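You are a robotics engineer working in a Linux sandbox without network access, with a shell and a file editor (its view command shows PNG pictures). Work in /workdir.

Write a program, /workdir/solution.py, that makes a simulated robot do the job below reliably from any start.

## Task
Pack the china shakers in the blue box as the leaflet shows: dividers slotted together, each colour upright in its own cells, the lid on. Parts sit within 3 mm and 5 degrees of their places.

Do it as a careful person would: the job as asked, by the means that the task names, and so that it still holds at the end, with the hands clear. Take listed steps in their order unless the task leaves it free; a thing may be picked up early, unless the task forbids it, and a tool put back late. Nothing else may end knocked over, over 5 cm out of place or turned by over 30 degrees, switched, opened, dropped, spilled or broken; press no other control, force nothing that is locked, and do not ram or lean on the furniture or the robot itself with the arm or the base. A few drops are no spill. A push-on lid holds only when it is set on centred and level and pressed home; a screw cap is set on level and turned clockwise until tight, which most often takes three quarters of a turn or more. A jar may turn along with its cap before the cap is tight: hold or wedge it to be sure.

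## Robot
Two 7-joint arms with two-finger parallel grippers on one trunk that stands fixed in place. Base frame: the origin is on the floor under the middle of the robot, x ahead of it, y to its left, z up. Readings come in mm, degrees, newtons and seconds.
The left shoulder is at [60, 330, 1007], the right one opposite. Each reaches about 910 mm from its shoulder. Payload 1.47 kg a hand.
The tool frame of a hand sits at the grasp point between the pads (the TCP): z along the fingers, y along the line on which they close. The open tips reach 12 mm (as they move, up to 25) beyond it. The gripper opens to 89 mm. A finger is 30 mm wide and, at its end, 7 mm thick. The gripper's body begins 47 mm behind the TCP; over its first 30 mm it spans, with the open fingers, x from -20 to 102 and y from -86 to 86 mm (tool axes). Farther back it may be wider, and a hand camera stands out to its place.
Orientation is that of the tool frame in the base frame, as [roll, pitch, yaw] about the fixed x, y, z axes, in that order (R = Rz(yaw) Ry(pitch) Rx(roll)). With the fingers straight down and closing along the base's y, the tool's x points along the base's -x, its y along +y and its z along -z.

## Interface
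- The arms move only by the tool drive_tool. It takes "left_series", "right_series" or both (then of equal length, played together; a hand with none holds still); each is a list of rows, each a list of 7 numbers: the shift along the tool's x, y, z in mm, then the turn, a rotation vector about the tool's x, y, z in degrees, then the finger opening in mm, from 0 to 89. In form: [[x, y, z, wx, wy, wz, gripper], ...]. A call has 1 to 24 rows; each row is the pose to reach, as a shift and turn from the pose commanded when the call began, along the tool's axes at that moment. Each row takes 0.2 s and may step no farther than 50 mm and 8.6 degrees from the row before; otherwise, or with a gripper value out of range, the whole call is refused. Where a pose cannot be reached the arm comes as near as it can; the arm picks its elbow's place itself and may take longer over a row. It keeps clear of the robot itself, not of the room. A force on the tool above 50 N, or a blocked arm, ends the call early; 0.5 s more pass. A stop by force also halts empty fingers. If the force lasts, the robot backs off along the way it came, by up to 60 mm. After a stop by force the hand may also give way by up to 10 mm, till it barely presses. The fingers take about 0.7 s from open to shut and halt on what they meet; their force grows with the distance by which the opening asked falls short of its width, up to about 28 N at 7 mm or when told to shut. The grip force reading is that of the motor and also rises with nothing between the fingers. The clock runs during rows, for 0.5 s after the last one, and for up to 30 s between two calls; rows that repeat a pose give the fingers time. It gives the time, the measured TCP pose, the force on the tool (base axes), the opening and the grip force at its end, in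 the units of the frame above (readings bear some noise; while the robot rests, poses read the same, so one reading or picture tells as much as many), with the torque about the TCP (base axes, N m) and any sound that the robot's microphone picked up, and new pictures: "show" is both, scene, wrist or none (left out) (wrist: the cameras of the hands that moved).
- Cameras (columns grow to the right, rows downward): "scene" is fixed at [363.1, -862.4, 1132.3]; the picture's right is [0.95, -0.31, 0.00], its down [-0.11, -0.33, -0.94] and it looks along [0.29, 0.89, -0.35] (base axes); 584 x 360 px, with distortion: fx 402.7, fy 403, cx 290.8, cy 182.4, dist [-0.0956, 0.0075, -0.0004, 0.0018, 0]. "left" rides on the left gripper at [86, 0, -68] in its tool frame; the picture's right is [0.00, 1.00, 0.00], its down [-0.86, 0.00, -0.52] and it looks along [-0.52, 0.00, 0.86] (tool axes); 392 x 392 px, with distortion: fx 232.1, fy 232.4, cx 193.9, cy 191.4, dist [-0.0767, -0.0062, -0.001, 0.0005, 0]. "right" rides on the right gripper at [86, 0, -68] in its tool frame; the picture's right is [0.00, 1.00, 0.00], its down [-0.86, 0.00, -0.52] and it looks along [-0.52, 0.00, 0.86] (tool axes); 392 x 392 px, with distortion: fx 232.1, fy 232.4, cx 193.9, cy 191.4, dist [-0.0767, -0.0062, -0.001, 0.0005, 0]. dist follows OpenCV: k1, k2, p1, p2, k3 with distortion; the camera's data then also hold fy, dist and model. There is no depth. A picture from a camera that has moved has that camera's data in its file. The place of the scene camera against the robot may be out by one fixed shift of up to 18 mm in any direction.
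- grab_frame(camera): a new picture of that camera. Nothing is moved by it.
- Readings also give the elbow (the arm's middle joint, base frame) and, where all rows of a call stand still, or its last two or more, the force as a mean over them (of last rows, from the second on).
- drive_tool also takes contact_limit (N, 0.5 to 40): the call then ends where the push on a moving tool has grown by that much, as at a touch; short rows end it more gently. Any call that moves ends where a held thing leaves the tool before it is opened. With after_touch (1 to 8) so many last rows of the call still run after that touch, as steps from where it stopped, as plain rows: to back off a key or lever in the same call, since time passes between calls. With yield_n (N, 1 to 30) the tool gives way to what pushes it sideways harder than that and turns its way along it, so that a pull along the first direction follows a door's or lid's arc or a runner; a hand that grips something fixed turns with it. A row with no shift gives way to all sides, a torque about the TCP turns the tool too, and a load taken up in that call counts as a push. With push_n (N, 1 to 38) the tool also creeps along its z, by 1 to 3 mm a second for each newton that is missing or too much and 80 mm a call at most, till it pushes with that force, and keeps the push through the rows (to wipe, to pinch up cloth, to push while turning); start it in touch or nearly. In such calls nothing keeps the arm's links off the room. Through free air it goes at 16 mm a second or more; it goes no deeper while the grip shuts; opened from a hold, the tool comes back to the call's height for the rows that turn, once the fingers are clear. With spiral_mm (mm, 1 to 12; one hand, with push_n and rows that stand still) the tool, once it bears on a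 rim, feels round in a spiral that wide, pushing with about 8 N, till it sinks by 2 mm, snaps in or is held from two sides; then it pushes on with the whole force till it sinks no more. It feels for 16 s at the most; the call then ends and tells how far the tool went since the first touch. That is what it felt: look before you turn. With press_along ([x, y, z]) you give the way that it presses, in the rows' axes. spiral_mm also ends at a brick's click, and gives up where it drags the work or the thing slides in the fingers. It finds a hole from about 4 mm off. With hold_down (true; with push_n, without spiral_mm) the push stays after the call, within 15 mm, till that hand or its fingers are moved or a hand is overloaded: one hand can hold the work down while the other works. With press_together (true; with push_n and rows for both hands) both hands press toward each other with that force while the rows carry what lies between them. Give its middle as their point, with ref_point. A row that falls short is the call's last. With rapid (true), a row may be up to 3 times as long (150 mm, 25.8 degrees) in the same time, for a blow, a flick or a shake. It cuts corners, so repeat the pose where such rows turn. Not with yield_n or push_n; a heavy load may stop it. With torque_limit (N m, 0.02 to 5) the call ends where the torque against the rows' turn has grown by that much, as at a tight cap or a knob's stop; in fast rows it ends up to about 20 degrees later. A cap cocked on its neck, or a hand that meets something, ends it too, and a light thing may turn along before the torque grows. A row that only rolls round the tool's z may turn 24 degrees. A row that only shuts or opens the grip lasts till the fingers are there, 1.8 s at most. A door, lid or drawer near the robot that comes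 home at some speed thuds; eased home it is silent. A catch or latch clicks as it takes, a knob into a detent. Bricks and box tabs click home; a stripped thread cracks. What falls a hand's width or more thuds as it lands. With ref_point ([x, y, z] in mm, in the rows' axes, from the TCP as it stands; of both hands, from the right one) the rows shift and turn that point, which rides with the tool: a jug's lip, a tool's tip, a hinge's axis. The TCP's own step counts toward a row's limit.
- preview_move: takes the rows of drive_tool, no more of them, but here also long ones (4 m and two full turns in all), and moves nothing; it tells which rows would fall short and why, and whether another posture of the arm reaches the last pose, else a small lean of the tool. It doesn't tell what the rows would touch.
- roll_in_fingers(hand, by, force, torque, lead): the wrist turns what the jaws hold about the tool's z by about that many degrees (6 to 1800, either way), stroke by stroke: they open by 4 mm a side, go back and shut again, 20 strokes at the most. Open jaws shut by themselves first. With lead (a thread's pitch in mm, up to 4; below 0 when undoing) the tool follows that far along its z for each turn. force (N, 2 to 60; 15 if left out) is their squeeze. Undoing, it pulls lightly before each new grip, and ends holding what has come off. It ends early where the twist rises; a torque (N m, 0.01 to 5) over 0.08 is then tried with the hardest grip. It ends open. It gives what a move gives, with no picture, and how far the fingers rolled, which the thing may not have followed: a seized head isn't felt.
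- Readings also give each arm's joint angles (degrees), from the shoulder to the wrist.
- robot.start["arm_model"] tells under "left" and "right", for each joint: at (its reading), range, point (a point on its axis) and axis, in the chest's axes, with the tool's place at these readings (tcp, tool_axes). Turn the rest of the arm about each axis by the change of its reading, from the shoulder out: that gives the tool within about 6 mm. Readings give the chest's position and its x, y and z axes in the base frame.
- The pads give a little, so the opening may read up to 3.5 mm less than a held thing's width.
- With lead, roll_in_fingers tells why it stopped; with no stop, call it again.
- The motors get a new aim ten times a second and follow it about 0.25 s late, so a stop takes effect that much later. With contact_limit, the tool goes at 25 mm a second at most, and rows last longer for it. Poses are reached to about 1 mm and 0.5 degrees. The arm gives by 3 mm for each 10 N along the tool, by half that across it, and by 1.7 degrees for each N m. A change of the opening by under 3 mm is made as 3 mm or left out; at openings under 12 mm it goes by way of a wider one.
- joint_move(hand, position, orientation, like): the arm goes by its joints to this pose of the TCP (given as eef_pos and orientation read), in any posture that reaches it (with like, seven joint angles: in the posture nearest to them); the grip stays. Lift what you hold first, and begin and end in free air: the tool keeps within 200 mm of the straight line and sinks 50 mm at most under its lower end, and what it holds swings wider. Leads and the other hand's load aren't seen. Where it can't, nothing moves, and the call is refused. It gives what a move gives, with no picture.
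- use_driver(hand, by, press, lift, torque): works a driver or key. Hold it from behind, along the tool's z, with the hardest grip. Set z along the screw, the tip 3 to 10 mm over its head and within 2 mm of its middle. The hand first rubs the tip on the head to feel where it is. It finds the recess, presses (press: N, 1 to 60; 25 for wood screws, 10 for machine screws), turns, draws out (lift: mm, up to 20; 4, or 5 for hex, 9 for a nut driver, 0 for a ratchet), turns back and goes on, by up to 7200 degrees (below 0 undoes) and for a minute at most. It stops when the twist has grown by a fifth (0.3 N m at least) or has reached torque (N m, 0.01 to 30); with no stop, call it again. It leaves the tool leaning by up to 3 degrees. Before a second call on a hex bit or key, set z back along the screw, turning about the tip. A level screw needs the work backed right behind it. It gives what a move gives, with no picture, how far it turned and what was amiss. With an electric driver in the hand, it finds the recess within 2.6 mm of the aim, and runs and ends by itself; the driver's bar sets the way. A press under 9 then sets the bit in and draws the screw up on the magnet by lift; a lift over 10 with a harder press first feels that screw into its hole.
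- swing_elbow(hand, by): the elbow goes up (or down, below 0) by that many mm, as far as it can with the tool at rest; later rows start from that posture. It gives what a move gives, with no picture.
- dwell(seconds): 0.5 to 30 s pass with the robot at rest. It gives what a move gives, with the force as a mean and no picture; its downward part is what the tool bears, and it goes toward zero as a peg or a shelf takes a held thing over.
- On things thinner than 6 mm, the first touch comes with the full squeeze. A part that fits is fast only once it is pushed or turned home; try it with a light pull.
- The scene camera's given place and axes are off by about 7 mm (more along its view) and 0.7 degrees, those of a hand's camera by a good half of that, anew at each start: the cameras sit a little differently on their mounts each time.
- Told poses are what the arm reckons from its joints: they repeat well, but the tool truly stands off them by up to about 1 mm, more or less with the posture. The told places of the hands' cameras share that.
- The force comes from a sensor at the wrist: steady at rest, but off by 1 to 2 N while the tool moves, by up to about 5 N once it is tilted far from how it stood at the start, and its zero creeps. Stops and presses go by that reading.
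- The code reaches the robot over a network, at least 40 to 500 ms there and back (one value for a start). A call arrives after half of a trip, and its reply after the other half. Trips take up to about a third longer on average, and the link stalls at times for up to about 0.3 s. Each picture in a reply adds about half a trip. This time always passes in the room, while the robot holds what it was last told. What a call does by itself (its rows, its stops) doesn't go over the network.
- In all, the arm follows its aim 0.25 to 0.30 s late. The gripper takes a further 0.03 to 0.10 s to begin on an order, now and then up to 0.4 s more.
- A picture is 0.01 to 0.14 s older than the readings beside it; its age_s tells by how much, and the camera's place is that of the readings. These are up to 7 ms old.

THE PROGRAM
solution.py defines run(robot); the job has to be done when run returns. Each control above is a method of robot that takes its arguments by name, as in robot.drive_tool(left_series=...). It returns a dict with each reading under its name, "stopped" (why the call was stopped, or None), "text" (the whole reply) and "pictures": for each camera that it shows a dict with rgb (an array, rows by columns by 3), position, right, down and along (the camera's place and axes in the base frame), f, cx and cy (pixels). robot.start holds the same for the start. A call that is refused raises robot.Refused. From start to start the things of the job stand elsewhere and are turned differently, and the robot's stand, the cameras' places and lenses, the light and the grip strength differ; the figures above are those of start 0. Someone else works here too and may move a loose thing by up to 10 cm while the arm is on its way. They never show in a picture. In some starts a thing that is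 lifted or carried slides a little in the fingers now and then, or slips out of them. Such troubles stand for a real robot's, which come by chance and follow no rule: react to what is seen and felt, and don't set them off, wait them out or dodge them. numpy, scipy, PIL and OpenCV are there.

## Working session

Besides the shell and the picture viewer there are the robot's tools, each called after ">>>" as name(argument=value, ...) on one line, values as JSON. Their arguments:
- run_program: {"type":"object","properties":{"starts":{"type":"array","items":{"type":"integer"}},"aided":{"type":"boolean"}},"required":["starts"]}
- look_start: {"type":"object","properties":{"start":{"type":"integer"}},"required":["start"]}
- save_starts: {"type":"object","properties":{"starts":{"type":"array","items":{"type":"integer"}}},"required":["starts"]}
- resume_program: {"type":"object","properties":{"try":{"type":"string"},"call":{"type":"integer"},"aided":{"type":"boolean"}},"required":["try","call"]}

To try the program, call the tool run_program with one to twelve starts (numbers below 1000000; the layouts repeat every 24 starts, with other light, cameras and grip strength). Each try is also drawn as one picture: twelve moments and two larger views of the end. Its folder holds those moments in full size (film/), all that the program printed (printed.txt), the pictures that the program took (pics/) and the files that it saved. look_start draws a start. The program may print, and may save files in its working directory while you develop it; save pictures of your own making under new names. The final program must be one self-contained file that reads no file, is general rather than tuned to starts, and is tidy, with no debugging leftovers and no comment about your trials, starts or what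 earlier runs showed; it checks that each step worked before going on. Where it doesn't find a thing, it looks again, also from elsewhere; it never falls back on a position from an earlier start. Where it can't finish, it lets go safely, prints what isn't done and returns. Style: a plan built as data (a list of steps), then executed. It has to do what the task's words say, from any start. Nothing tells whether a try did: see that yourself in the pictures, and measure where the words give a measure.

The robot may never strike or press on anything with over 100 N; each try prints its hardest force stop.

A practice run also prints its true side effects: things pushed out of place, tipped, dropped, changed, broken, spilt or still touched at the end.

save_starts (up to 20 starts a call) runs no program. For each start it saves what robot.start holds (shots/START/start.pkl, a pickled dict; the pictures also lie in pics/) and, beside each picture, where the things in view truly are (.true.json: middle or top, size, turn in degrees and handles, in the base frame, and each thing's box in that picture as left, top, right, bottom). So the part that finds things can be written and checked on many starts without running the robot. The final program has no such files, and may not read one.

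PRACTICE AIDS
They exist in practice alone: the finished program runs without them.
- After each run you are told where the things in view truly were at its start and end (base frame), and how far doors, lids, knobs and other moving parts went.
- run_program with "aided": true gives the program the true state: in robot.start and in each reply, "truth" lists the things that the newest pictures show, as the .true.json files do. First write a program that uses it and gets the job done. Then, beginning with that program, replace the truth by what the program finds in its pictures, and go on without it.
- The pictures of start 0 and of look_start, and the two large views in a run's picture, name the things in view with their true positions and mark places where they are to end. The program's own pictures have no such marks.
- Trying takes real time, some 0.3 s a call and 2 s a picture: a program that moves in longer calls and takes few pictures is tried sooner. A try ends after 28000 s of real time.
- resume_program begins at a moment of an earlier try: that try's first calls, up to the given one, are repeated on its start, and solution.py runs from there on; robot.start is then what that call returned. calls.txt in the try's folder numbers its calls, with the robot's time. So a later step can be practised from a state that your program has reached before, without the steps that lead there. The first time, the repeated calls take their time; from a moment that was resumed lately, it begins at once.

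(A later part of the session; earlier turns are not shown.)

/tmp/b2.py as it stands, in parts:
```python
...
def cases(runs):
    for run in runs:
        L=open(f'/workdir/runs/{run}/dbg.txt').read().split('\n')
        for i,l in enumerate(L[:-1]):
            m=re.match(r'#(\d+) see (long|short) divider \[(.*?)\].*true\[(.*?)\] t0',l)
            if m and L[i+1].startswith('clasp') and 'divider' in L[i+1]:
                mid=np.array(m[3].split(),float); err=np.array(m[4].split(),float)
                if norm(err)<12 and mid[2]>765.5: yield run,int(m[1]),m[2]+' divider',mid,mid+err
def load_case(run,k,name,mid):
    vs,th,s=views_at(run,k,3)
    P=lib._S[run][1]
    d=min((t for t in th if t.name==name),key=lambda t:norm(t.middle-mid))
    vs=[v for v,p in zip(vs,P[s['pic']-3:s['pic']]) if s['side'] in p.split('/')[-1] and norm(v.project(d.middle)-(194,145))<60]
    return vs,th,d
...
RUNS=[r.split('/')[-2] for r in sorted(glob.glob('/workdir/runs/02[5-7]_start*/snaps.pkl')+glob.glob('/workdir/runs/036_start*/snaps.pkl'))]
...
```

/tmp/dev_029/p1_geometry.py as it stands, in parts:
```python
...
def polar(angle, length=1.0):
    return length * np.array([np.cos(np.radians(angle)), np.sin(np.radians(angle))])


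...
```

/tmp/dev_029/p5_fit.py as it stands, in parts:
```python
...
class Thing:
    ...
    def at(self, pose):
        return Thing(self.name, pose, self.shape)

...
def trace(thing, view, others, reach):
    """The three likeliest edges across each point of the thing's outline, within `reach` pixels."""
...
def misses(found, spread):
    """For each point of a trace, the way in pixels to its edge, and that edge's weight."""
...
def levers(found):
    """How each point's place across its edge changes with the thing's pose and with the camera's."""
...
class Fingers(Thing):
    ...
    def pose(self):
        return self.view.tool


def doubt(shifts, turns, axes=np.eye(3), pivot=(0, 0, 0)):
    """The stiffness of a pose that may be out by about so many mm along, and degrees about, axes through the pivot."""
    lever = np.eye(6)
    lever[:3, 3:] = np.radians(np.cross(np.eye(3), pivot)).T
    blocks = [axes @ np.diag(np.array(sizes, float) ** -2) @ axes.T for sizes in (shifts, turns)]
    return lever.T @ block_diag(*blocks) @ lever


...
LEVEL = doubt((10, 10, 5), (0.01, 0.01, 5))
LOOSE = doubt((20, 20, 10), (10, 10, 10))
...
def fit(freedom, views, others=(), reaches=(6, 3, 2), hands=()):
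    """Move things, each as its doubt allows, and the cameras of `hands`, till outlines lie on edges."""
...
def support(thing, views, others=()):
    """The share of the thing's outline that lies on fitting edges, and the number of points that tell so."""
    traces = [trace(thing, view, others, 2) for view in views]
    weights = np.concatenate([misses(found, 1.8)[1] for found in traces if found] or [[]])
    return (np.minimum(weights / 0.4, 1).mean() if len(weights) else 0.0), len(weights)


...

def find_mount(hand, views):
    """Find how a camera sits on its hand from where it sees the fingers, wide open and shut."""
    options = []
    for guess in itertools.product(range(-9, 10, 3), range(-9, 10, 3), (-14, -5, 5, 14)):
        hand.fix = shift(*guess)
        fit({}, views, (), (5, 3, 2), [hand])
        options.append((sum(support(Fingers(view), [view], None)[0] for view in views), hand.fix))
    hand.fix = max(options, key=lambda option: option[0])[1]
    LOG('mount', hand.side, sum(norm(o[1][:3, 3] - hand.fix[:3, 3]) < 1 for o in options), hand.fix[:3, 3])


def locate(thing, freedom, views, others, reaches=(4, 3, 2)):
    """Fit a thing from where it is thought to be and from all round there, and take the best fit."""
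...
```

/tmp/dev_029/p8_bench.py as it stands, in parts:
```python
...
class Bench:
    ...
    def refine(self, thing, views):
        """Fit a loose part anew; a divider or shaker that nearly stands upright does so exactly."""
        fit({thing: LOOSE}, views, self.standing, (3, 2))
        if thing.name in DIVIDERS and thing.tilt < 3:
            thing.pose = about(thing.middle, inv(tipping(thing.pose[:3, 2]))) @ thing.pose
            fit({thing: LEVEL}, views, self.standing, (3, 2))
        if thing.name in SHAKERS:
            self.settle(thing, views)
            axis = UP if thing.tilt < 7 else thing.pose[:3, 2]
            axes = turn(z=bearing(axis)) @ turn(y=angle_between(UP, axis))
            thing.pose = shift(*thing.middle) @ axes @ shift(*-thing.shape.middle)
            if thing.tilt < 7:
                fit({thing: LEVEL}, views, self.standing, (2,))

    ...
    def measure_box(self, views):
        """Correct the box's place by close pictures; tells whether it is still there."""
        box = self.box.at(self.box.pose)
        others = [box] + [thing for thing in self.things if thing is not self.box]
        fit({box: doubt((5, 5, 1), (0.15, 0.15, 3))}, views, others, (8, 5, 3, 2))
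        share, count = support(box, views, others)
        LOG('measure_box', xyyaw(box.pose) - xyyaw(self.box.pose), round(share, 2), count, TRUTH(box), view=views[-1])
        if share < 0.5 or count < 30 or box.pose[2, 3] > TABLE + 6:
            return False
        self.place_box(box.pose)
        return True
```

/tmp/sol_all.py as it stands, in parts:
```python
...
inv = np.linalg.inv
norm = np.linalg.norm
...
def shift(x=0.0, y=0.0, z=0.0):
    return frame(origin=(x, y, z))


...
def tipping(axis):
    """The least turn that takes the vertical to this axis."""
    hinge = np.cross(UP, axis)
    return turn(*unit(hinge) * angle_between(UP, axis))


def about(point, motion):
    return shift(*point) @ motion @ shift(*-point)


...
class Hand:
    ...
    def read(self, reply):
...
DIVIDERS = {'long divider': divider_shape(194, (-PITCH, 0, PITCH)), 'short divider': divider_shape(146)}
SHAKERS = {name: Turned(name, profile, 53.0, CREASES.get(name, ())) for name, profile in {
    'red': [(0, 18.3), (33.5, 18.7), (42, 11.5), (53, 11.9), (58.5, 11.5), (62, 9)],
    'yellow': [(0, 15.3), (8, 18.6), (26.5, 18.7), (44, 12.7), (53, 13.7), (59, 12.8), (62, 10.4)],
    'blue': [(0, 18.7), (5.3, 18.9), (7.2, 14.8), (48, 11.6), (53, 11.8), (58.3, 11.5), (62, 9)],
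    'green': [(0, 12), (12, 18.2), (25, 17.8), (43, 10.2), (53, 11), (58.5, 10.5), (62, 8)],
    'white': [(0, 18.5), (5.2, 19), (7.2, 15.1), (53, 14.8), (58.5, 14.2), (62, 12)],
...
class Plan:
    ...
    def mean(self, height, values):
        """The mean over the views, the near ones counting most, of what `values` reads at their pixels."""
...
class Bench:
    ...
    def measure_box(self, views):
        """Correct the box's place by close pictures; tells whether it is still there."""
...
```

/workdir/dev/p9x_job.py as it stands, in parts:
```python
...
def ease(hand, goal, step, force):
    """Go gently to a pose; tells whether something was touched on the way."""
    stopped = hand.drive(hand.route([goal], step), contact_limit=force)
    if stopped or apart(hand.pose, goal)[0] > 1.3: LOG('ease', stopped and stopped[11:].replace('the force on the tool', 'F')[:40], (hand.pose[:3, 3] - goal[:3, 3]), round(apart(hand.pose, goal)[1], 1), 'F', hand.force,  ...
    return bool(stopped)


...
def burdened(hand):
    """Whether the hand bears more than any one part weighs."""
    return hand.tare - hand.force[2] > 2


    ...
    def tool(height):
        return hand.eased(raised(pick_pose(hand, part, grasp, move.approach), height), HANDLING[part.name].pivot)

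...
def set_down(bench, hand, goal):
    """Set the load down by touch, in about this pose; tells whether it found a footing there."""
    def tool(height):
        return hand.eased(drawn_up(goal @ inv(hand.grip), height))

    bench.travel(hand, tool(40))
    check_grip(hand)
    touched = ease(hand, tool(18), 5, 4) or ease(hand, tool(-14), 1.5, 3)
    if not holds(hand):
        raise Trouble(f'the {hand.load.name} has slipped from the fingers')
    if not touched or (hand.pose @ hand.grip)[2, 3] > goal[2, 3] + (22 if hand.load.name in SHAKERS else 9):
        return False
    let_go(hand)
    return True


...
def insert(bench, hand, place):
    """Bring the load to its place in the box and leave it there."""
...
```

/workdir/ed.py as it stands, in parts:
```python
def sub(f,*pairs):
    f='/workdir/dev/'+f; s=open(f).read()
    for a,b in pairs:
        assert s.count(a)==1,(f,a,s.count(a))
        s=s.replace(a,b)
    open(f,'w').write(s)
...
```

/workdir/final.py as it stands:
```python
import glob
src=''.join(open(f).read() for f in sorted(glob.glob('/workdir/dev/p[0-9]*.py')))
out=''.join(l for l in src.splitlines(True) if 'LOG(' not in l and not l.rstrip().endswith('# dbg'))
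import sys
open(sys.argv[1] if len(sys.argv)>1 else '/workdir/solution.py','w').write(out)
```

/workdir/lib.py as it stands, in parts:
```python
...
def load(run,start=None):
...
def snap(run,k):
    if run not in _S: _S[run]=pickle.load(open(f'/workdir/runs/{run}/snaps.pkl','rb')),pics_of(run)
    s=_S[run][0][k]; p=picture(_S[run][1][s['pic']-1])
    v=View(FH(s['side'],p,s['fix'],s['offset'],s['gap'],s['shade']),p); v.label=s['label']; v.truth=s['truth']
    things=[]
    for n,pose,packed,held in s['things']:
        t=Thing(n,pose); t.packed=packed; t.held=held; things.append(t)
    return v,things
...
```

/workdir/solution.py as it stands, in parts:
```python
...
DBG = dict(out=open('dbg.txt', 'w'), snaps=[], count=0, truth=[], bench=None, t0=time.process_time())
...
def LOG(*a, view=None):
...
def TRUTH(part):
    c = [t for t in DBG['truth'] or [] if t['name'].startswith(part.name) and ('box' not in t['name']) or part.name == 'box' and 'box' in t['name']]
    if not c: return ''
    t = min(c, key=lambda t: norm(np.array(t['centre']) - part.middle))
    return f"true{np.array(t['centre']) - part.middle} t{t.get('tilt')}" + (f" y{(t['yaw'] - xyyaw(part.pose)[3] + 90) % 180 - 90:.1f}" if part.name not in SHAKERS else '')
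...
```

View /workdir/v/a.png

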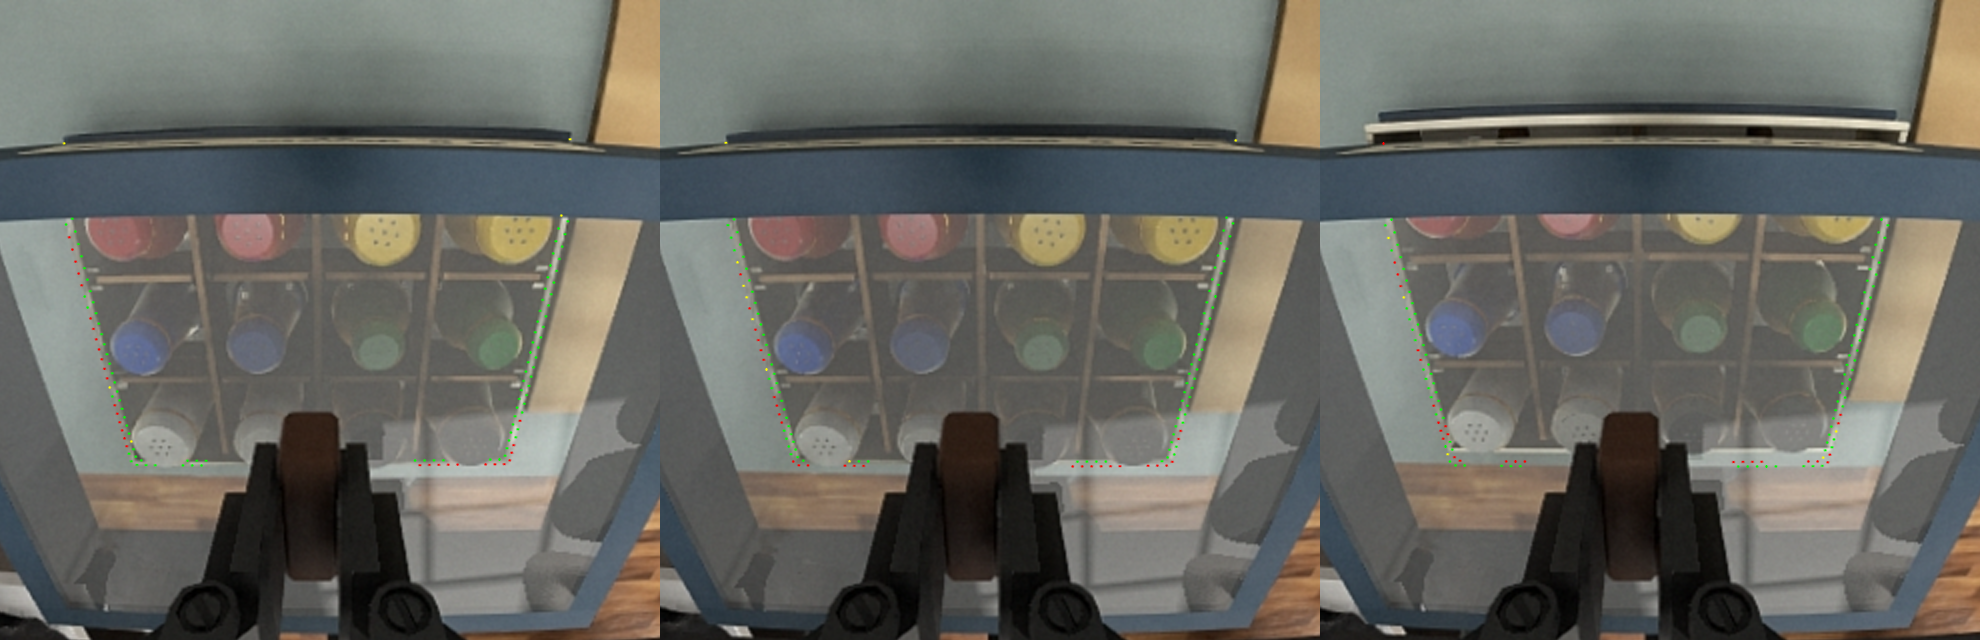

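```bash
cd /workdir; for r in 016_start61 017_start74 020_start60; do echo "== $r"; awk '/^clasp/{p=$3} {L[NR]=$0} /held thing left/{if((p=="long"||p=="short")&&!n)n=NR} END{for(i=n-6;i<=n+9;i++)print substr(L[i],1,150)}' runs/$r/dbg.txt; tail -2 runs/$r/printed.txt | cut -c1-200; done; for r in runs/028* runs/030*; do grep -c "held thing" $r/printed.txt; done | tr '\n' ' '
```

```text
== 016_start61
clasp left short divider [552.3 380.7 767.3] 0 lean [-0.2 -0.] spin -85 cost 11.4 251.6
#23 see short divider [551.5 380.8 767.5] 0 0.78 102 true[1.5 0.2 0.5] t0 y0.5
#24 see short divider [551.5 380.6 768.1] 0 0.72 108 true[1.5 0.4 -0.1] t0 y0.5
#25 see short divider [551.6 380.4 768.3] 0 0.75 112 true[1.4 0.6 -0.3] t0 y0.5
shut 2.9 3 [0.1 0.7 -0.3] [-0.1 -0.2 -0.2] F [-0.2 -0.3 0.1]
#26 grip short divider [-0.2 -0.1 2.8] [0. 0.2 0.1] 0.83 true[1.9 0.4 2.3] t0 y-0.4
TROUBLE the left hand did not arrive (stopped in row 6 (left hand): the held thing left the tool; the commanded pose is now the measured one)
stock 22 13 {} 320.5
#27 see short divider [552.4 382. 767.1] 1 0.83 350 true[0.6 1. 0.9] t0 y0.5
clasp left short divider [552.4 382. 767.1] 1 lean [-0.6 0.5] spin -86 cost 11.5 362.4
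#28 see short divider [552. 381.8 767.3] 1 0.83 102 true[1. 1.2 0.7] t0 y0.6
#29 see short divider [551.9 381.9 767.6] 1 0.81 109 true[1.1 1.1 0.4] t0 y0.5
#30 see short divider [551.8 381.9 767.7] 1 0.73 116 true[1.2 1.1 0.3] t0 y0.5
shut 2.9 3 [0. -0.4 -0.] [0.3 0.2 -0.] F [0.2 -0.2 -0.3]
#31 grip short divider [-0.4 -0.1 2.7] [0. 0.3 0.1] 0.81 true[1.8 0.2 2.5] t1 y-0.3
insert short divider (0, 0) lean [-0.4 0.] spin 11 slack 121
no black is to be seen
Not done: black, lid
== 017_start74
clasp left short divider [204.7 624.8 768.8] 0 lean [-0.2 -0.] spin 68 cost 8.3 609.1
#43 see short divider [204.7 624.7 768.6] 0 0.73 102 true[-0.7 0.3 -0.6] t0 y0.4
#44 see short divider [204.5 625. 768.5] 0 0.81 102 true[-0.5 0. -0.5] t0 y0.4
#45 see short divider [204.4 625. 768.5] 0 0.75 110 true[-0.4 0. -0.5] t0 y0.4
shut 2.7 3 [-0.3 0.4 0.1] [-0.3 0.1 0.] F [-0.1 -0.2 -0.3]
#46 grip short divider [0.3 -0. 0.3] [-0. -2.3 0.2] 0.77 true[-0.7 0.3 -0.2] t0 y-0.4
TROUBLE the left hand did not arrive (stopped in row 5 (left hand): the held thing left the tool; the commanded pose is now the measured one)
elbow -70 -46 [-10. -21. 40. 124. 15. 68. -112.] [3. -18. 29. 124. 10. 67. -108.] [12. 21. 4.8] [0.3 0.]
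elbow -132 -35 [-38. -37. 42. 137. 33. 56. -26.] [-3. -27. 13. 138. 9. 49. -8.] [3.9 98.9 25.9] [0.2 0.6]
stock 22 24 {} 747.8
elbow -96 -81 [29. -31. -32. 127. -16. 80. 16.] [24. -29. -28. 127. -13. 79. 13.] [1.1 15.1 4.1] [0.5 0.1]
elbow 117 60 [-31. -45. -31. 157. -26. 58. -69.] [-46. -40. -17. 158. -14. 54. -78.] [47.2 -32.2 16.] [0.6 0.1]
elbow -72 -45 [-84. -41. 20. 157. 16. 55. 77.] [-77. -40. 13. 158. 10. 54. 81.] [-24.9 10. 4.2] [0.3 0.1]
#47 see short divider [204.4 624.4 768.1] 0 0.84 350 true[-1.4 0.6 -0.1] t0 y0.4
clasp left short divider [204.4 624.4 768.1] 0 lean [-0.3 -0.] spin 68 cost 8.4 822.9
#48 see short divider [204.2 624.1 768.2] 0 0.75 102 true[-1.2 0.9 -0.2] t0 y0.4
the left hand did not arrive (stopped in row 5 (left hand): the held thing left the tool; the commanded pose is now the measured one)
The box is packed and closed.
== 020_start60
clasp right long divider [764. -169.3 768.2] 1 lean [0.1 8.7] spin 77 cost 17.3 978.5
#71 see long divider [764.4 -168.2 768.1] 1 0.79 139 true[0.6 -1.8 -0.1] t0 y0.1
#72 see long divider [764.5 -168.2 768.3] 1 0.69 134 true[0.5 -1.8 -0.3] t0 y0.1
#73 see long divider [764.5 -168.1 768.6] 0 0.68 100 true[0.5 -1.9 -0.6] t0 y0.1
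shut 2.8 3 [0.3 -0.2 -1.2] [0.2 0.1 -0.] F [-0.5 0.5 0.8]
#74 grip long divider [-0.8 0.2 -0.5] [0. -2.3 0.] 0.69 true[-0. -1. -1.8] t0 y0.2
TROUBLE the right hand did not arrive (stopped in row 6 (right hand): the held thing left the tool; the commanded pose is now the measured one)
stock 22 13 {} 1047.0
box_way [599.4 110.8 739.7 -89.] [] []
#75 see long divider [764. -167.4 768.1] 0 0.79 437 true[1. -0.6 -0.1] t0 y0.1
clasp right long divider [764. -167.4 768.1] 0 lean [-0.1 7.8] spin 77 cost 17.8 1087.2
#76 see long divider [764.1 -167.5 768.1] 0 0.8 139 true[0.9 -0.5 -0.1] t0 y0.2
#77 see long divider [764.3 -167.2 768.3] 0 0.74 133 true[0.7 -0.8 -0.3] t0 y0.1
#78 see long divider [764.3 -167.3 768.5] 1 0.78 103 true[0.7 -0.7 -0.5] t0 y0.1
shut 2.8 3 [0.4 -0.3 -0.3] [0.2 -0.3 0.2] F [-0.6 -0.1 0.8]
#79 grip long divider [-0.2 0.1 -0.3] [0. -0.4 -0.] 0.75 true[0.4 -0.7 -0.6] t0 y-0.0
the right hand did not arrive (stopped in row 5 (right hand): the held thing left the tool; the commanded pose is now the measured one)
Not done: black, black, lid
2 0 0 0 0 0 0 3 0 2 0 0 0 0 0 2 0 0 0 2 0 0 1 
```

```bash
cd /workdir; export OMP_NUM_THREADS=1 OPENBLAS_NUM_THREADS=1; python3 - <<'E'
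from ed import sub
sub('p5_fit.py',
('''def find_mount(hand, views):''','''def align_ends(divider, views, others):
    """Slide a divider along its length to where its ends and slots fit best: they are too few to guide a fit."""
    def merit(guess):
        traces = filter(None, (trace(guess, view, others, 2) for view in views))
        weights = [weight for found in traces for weight in
                   misses(found, 1.5)[1][np.abs(levers(found)[0][:, :3] @ guess.pose[:3, 0]) > 0.25]]
        return np.mean(np.square(weights or [0]))

    others = [other for other in others if other is not divider]
    divider.pose = max((divider.at(divider.pose @ shift(x)) for x in sorted(range(-12, 13), key=abs)), key=merit).pose


def find_mount(hand, views):'''))
sub('p8_bench.py',
('''        if thing.name in DIVIDERS and thing.tilt < 3:
            thing.pose = about(thing.middle, inv(tipping(thing.pose[:3, 2]))) @ thing.pose
            fit({thing: LEVEL}, views, self.standing, (3, 2))
''','''        if thing.name in DIVIDERS:
            if thing.tilt < 3:
                thing.pose = about(thing.middle, inv(tipping(thing.pose[:3, 2]))) @ thing.pose
                fit({thing: LEVEL}, views, self.standing, (3, 2))
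            align_ends(thing, views, self.standing)
            fit({thing: LEVEL}, views, self.standing, (2, 2))
'''),
('''        box = self.box.at(self.box.pose)
        others = [box] + [thing for thing in self.things if thing is not self.box]
        fit({box: doubt((5, 5, 1), (0.15, 0.15, 3))}, views, others, (8, 5, 3, 2))
        share, count = support(box, views, others)
''','''        others, options = [thing for thing in self.things if thing is not self.box], []
        for reaches in ((3, 2, 2), (8, 5, 3, 2)):
            box = self.box.at(self.box.pose)
            fit({box: doubt((5, 5, 1), (0.15, 0.15, 3))}, views, others, reaches)
            options.append((box, *support(box, views, others)))
        box, share, count = max(options, key=lambda option: option[1] - 0.015 * norm(option[0].middle - self.box.middle))
'''))
sub('p9x_job.py',
("hand.tare - hand.force[2] > 2\n","hand.tare - hand.force[2] > 2.5\n"),
('''    """Set the load down by touch, in about this pose; tells whether it found a footing there."""''',
 '''    """Set the load down by touch, in about this pose; tells whether it found a footing there.
    Card is pressed a little, so that it comes level if it has swung in the fingers."""'''),
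('''    touched = ease(hand, tool(18), 5, 4) or ease(hand, tool(-14), 1.5, 3)
''','''    force = 3 if hand.load.name in SHAKERS else 8
    touched = ease(hand, tool(18), 5, force + 1) or ease(hand, tool(-14), 1.5, force)
'''))
E
sh build.sh; awk 'length>120 && !/LOG\(|# dbg/' dev/p[0-9]*.py
cat > /tmp/b5.py <<'E'
import sys; sys.path.insert(0,'/tmp')
from b2 import *
R=[]; rng=np.random.default_rng(int(sys.argv[1]))
for run,k,name,mid,true in list(cases(RUNS))[int(sys.argv[1])::2]:
    vs,th,d=load_case(run,k,name,mid); b=Bench.__new__(Bench); b.things=th; b.hands=[]; p0=d.pose; row=[(true-d.middle)@p0[:3,0]]; side=[]
    for off in (0,rng.choice([-7,-4.5,4.5,7])):
        d.pose=p0@shift(off)
        if off: locate(d,LOOSE,vs,th,(6,4,2))
        b.refine(d,vs); row.append((true-d.middle)@p0[:3,0]); side.append(norm((d.middle-mid)@p0[:3,1:3]))
    R.append((name,run,k,row+side))
pickle.dump(R,open(f'/tmp/R{sys.argv[1]}.pkl','wb'))
E
(python3 /tmp/b5.py 0 &) ; python3 /tmp/b5.py 1; sleep 10; python3 - <<'E'
import pickle,numpy as np
np.set_printoptions(precision=2,suppress=True)
R=sum((pickle.load(open(f'/tmp/R{k}.pkl','rb')) for k in (0,1)),[])
for n in ('long divider','short divider'):
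    A=np.array([r[3] for r in R if r[0]==n]); print(n,len(A),'rms',np.sqrt((A**2).mean(0)),'max',np.abs(A).max(0),'spread',np.abs(A[:,1]-A[:,2]).max())
E
```

```text
2372 solution.py
        box, share, count = max(options, key=lambda option: option[1] - 0.015 * norm(option[0].middle - self.box.middle))
long divider 50 rms [1.02 0.86 0.86 0.09 0.09] max [3.94 2.23 2.23 0.48 0.48] spread 0.029872028180360832
short divider 77 rms [1.02 1.02 1.02 0.15 0.15] max [2.19 2.2  2.2  0.94 0.94] spread 0.009185333476819046
```

```bash
cd /workdir; export OMP_NUM_THREADS=1 OPENBLAS_NUM_THREADS=1; grep -n "def hides" -A16 dev/p1_geometry.py | head -60; cat > /tmp/b6.py <<'E'
import sys; sys.path.insert(0,'/tmp')
from b2 import *
def cs():
    for run in RUNS:
        p=None
        for l in open(f'/workdir/runs/{run}/dbg.txt'):
            if l.startswith('clasp'): p=l.split()[2]
            m=re.match(r'#(\d+) measure_box \[(.*?)\] (\S+) (\d+) true\[(.*?)\]',l)
            if m:
                ch=np.array(m[2].split(),float)
                if int(m[4])<340 and (p=='lid' or norm(ch[:2])>1.8 or int(m[1])%15==0): yield run,int(m[1]),p,ch,np.array(m[5].split(),float),float(m[3])
R=[]
for run,k,p,ch,err,sh in list(cs())[int(sys.argv[1])::2]:
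    v,th=snap(run,k); b=Bench.__new__(Bench); b.things=th; b.hands=[]; p0=b.box.pose; true=b.box.middle+ch[:3]+err
    ok=b.measure_box([v]); e1=norm((b.box.middle-true)[:2]); moved=norm((b.box.pose-p0)[:2,3])
    v,th=snap(run,k); b.things=th; b.box.pose=shift(*polar(k*77,5))@p0; ok2=b.measure_box([v]); e2=norm((b.box.middle-true)[:2])
    R.append((run,k,p,norm(ch[:2]),norm(err[:2]),ok,moved,e1,ok2,e2))
pickle.dump(R,open(f'/tmp/R{sys.argv[1]}.pkl','wb'))
E
(python3 /tmp/b6.py 0 &) ; python3 /tmp/b6.py 1; sleep 10; python3 - <<'E'
import pickle,numpy as np
np.set_printoptions(precision=2,suppress=True)
R=sum((pickle.load(open(f'/tmp/R{k}.pkl','rb')) for k in (0,1)),[])
for lid in (0,1):
    A=np.array([r[3:] for r in R if (r[2]=='lid')==lid and not (r[0]=='036_start156' and 281<r[1]<325)],float); print('lid',lid,len(A),'oldmove olderr ok move err ok2 err2',A.mean(0),A.max(0),(A[:,6]>3).sum())
for r in R:
    if (abs(r[4]-r[7])>.6 or not r[5]) and not (r[0]=='036_start156' and 281<r[1]<325): print(r[:3],np.array(r[3:],float))
E
```

```text
124:    def hides(self, points, eye):
125-        rays = points - eye
126-        rays = np.where(np.abs(rays) < 1e-6, 1e-6, rays)[:, None]
127-        a, b = (self.low + 0.2 - eye) / rays, (self.high - 0.2 - eye) / rays
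128-        enter, leave = np.minimum(a, b).max(2), np.maximum(a, b).min(2)
129-        return ((enter < leave) & (enter < 1) & (leave > 0))[:, :self.opaque].any(1)
130-
131-    def outline(self, eye):
132-        points, tangents, inward, facing, beyond = self.edges.transpose(1, 0, 2)
133-        sight = unit(eye - points)
134-        seen = ((sight * facing).sum(1) > 0.1) & ((sight * beyond).sum(1) <= 0)
135-        seen[seen] = ~self.hides(points[seen] + 0.3 * facing[seen], eye)
136-        return Outline(points[seen], tangents[seen], inward[seen], self.tones[seen])
137-
138-    @functools.lru_cache(None)
139-    def skin(self, spacing):
140-        return np.vstack([hull_points(corners(low, high), spacing) for low, high in zip(self.low, self.high)])
--
198:    def hides(self, points, eye):
199-        return self.pierced(points, eye, False)
200-
201-    def outline(self, eye):
202-        far, towards = max(np.hypot(*eye[:2]), 1e-6), np.arctan2(eye[1], eye[0])
203-        rows = []
204-        ring = np.radians(np.arange(4, 360, 8)) + towards
205-
206-        def sights(z, r):
207-            """Ways from the points of a ring to the eye: outward and upward."""
208-            around = ring - towards
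209-            return unit(np.stack([far * np.cos(around) - r, 0 * around + eye[2] - z, far * np.sin(around)], 1))[:, :2]
210-
211-        for k, (z, r) in enumerate(zip(self.z, self.r)):
212-            below, above, sight = self.normals[k], self.normals[k + 1], sights(z, r)
213-            if below[0] * above[1] > below[1] * above[0]:
214-                rim = (sight @ below) * (sight @ above) < 0
lid 0 107 oldmove olderr ok move err ok2 err2 [0.56 1.32 0.99 0.52 1.31 0.99 1.61] [3.89 3.51 1.   3.02 2.92 1.   7.2 ] 9
lid 1 63 oldmove olderr ok move err ok2 err2 [0.61 1.67 1.   0.52 1.58 1.   1.92] [6.2  6.44 1.   2.03 2.89 1.   7.39] 4
('036_start156', 280, 'lid') [6.2  6.44 1.   0.8  0.94 1.   1.22]
('036_start108', 304, 'short') [3.89 3.51 0.   0.   2.2  0.   7.2 ]
```

```bash
cd /workdir; export OMP_NUM_THREADS=1 OPENBLAS_NUM_THREADS=1; python3 - <<'E'
from ed import sub
sub('p8_bench.py',
('''            options.append((box, *support(box, views, others)))
        box, share, count = max(options, key=lambda option: option[1] - 0.015 * norm(option[0].middle - self.box.middle))
''','''            share, count = support(box, views, others)
            options.append((share - 0.015 * norm(box.middle - self.box.middle), box, share, count))
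        _, box, share, count = max(options, key=lambda option: option[0])
'''),
('''        """Correct the box's place by close pictures; tells whether it is still there."""''',
'''        """Correct the box's place by close pictures; tells whether it is still there.
        Little of it shows past a load, so a fit that jumps has to be clearly better than one that stays."""'''))
E
sh build.sh; awk 'length>120 && !/LOG\(|# dbg/' dev/p[0-9]*.py
python3 - <<'E'
s=open('/tmp/b6.py').read()
s=s[:s.index("    ok=b.measure_box")]+'''    o=[t for t in th if t is not b.box]; row=[]
    for reaches in ((3,2,2),(8,5,3,2)):
        g=b.box.at(shift(*polar(k*77,5))@p0); m=g.middle; fit({g:doubt((5,5,1),(.15,.15,3))},[v],o,reaches); row+=[norm((g.middle-true)[:2]),support(g,[v],o)[0],norm(g.middle-m)]
    R.append((run,k,p,row))
pickle.dump(R,open(f'/tmp/R{sys.argv[1]}.pkl','wb'))
'''
open('/tmp/b7.py','w').write(s)
E
(python3 /tmp/b7.py 0 &) ; python3 /tmp/b7.py 1; sleep 8; python3 - <<'E'
import pickle,numpy as np
np.set_printoptions(precision=2,suppress=True)
R=[r for k in (0,1) for r in pickle.load(open(f'/tmp/R{k}.pkl','rb')) if not (r[0]=='036_start156' and 281<r[1]<325)]
A=np.array([r[3] for r in R]); print(len(A),'wide alone >3:',(A[:,3]>3).sum())
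for pen in (0,.005,.01,.015):
    e=np.where(A[:,1]-pen*A[:,2]>=A[:,4]-pen*A[:,5],A[:,0],A[:,3]); print(pen,(e>3).sum())
for r,a in zip(R,A):
    if a[3]>3 or (a[0]>3 and a[1]-.015*a[2]>a[4]-.015*a[5]): print(r[:3],a)
E
```

```text
2374 solution.py
170 wide alone >3: 11
0 11
0.005 11
0.01 12
0.015 13
('025_start84', 69, 'box') [5.17 0.66 1.15 5.12 0.67 1.13]
('025_start92', 60, 'long') [5.86 0.65 1.23 3.87 0.74 2.48]
('036_start108', 105, 'long') [4.8  0.54 0.52 3.71 0.58 1.2 ]
('036_start108', 357, 'short') [7.51 0.24 1.6  4.97 0.53 4.21]
('036_start108', 465, 'short') [3.95 0.66 1.28 3.96 0.66 1.27]
('036_start132', 278, 'lid') [6.11 0.63 2.54 6.63 0.64 3.04]
('036_start159', 257, 'lid') [4.42 0.74 2.49 1.3  0.78 5.71]
('027_start105', 30, 'box') [6.43 0.12 0.53 3.69 0.72 2.93]
('027_start105', 60, 'long') [3.36 0.71 2.33 3.61 0.71 2.33]
('027_start109', 206, 'lid') [7.12 0.73 2.77 1.74 0.74 4.56]
('027_start84', 45, 'box') [2.1  0.28 1.24 3.29 0.76 3.15]
('036_start108', 304, 'short') [7.18 0.21 0.43 7.76 0.22 2.14]
('036_start156', 278, 'lid') [7.39 0.69 2.94 7.39 0.69 2.95]
```

```bash
cd /workdir; python3 final.py; python3 unused.py solution.py; grep -c "LOG\|dbg\|DBG\|TRUTH\|truth" solution.py; awk 'length>120' solution.py | wc -l; python3 -m py_compile solution.py && wc -l solution.py; cp solution.py /tmp/final_037.py; rm -rf /tmp/dev_037; cp -r dev /tmp/dev_037; diff /tmp/final_029.py solution.py
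```

```text
def run
undefined set()
0
0
2287 solution.py
461c461
<         self.load = self.grip = self.first_grip = self.origin = None
---
>         self.load = self.grip = self.first_grip = self.origin = self.tare = None
467a468
>         self.force = np.array(reply[side + '_ft_force'])
940a942,953
> def align_ends(divider, views, others):
>     """Slide a divider along its length to where its ends and slots fit best: they are too few to guide a fit."""
>     def merit(guess):
>         traces = filter(None, (trace(guess, view, others, 2) for view in views))
>         weights = [weight for found in traces for weight in
>                    misses(found, 1.5)[1][np.abs(levers(found)[0][:, :3] @ guess.pose[:3, 0]) > 0.25]]
>         return np.mean(np.square(weights or [0]))
> 
>     others = [other for other in others if other is not divider]
>     divider.pose = max((divider.at(divider.pose @ shift(x)) for x in sorted(range(-12, 13), key=abs)), key=merit).pose
> 
> 
1441,1443c1454,1459
<         if thing.name in DIVIDERS and thing.tilt < 3:
<             thing.pose = about(thing.middle, inv(tipping(thing.pose[:3, 2]))) @ thing.pose
<             fit({thing: LEVEL}, views, self.standing, (3, 2))
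---
>         if thing.name in DIVIDERS:
>             if thing.tilt < 3:
>                 thing.pose = about(thing.middle, inv(tipping(thing.pose[:3, 2]))) @ thing.pose
>                 fit({thing: LEVEL}, views, self.standing, (3, 2))
>             align_ends(thing, views, self.standing)
>             fit({thing: LEVEL}, views, self.standing, (2, 2))
1506,1510c1522,1530
<         """Correct the box's place by close pictures; tells whether it is still there."""
<         box = self.box.at(self.box.pose)
<         others = [box] + [thing for thing in self.things if thing is not self.box]
<         fit({box: doubt((5, 5, 1), (0.15, 0.15, 3))}, views, others, (8, 5, 3, 2))
<         share, count = support(box, views, others)
---
>         """Correct the box's place by close pictures; tells whether it is still there.
>         Little of it shows past a load, so a fit that jumps has to be clearly better than one that stays."""
>         others, options = [thing for thing in self.things if thing is not self.box], []
>         for reaches in ((3, 2, 2), (8, 5, 3, 2)):
>             box = self.box.at(self.box.pose)
>             fit({box: doubt((5, 5, 1), (0.15, 0.15, 3))}, views, others, reaches)
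>             share, count = support(box, views, others)
>             options.append((share - 0.015 * norm(box.middle - self.box.middle), box, share, count))
>         _, box, share, count = max(options, key=lambda option: option[0])
1823a1844,1848
> def burdened(hand):
>     """Whether the hand bears more than any one part weighs."""
>     return hand.tare - hand.force[2] > 2.5
> 
> 
1902a1928
>         hand.tare = hand.force[2]
1916a1943,1950
> def straighten(move):
>     """A divider that the fingers have tipped may jam in its clips: tip it back, if the arm has reach to spare."""
>     hand = move.hand
>     upright = move.part.pose @ turn(z=move.approach.turn) @ inv(hand.grip)
>     if apart(hand.pose, upright)[1] > 3 and hand.slack(upright) > 12:
>         ease(hand, upright, 2, 5)
> 
> 
1918c1952
<     """Lift a part; tells whether it came.  If it slips at once, or brings the box along, it is left where it was."""
---
>     """Lift a part; tells whether it came.  If it slips at once, or brings anything along, it is left where it was."""
1920a1955,1956
>     if part.name in DIVIDERS:
>         straighten(move)
1923,1924c1959,1963
<     stopped = hand.drive(hand.route([hand.eased(drawn_up(start, 14))], 3.5))
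<     if not stopped and holds(hand):
---
>     for height in (14, 20):
>         stopped = hand.drive(hand.route([hand.eased(drawn_up(start, height))], 3.5))
>         if stopped or not burdened(hand):
>             break
>     if not stopped and holds(hand) and not burdened(hand):
1948c1987,1988
<     """Set the load down by touch, in about this pose; tells whether it found a footing there."""
---
>     """Set the load down by touch, in about this pose; tells whether it found a footing there.
>     Card is pressed a little, so that it comes level if it has swung in the fingers."""
1954c1994,1995
<     touched = ease(hand, tool(18), 5, 4) or ease(hand, tool(-14), 1.5, 3)
---
>     force = 3 if hand.load.name in SHAKERS else 8
>     touched = ease(hand, tool(18), 5, force + 1) or ease(hand, tool(-14), 1.5, force)
```

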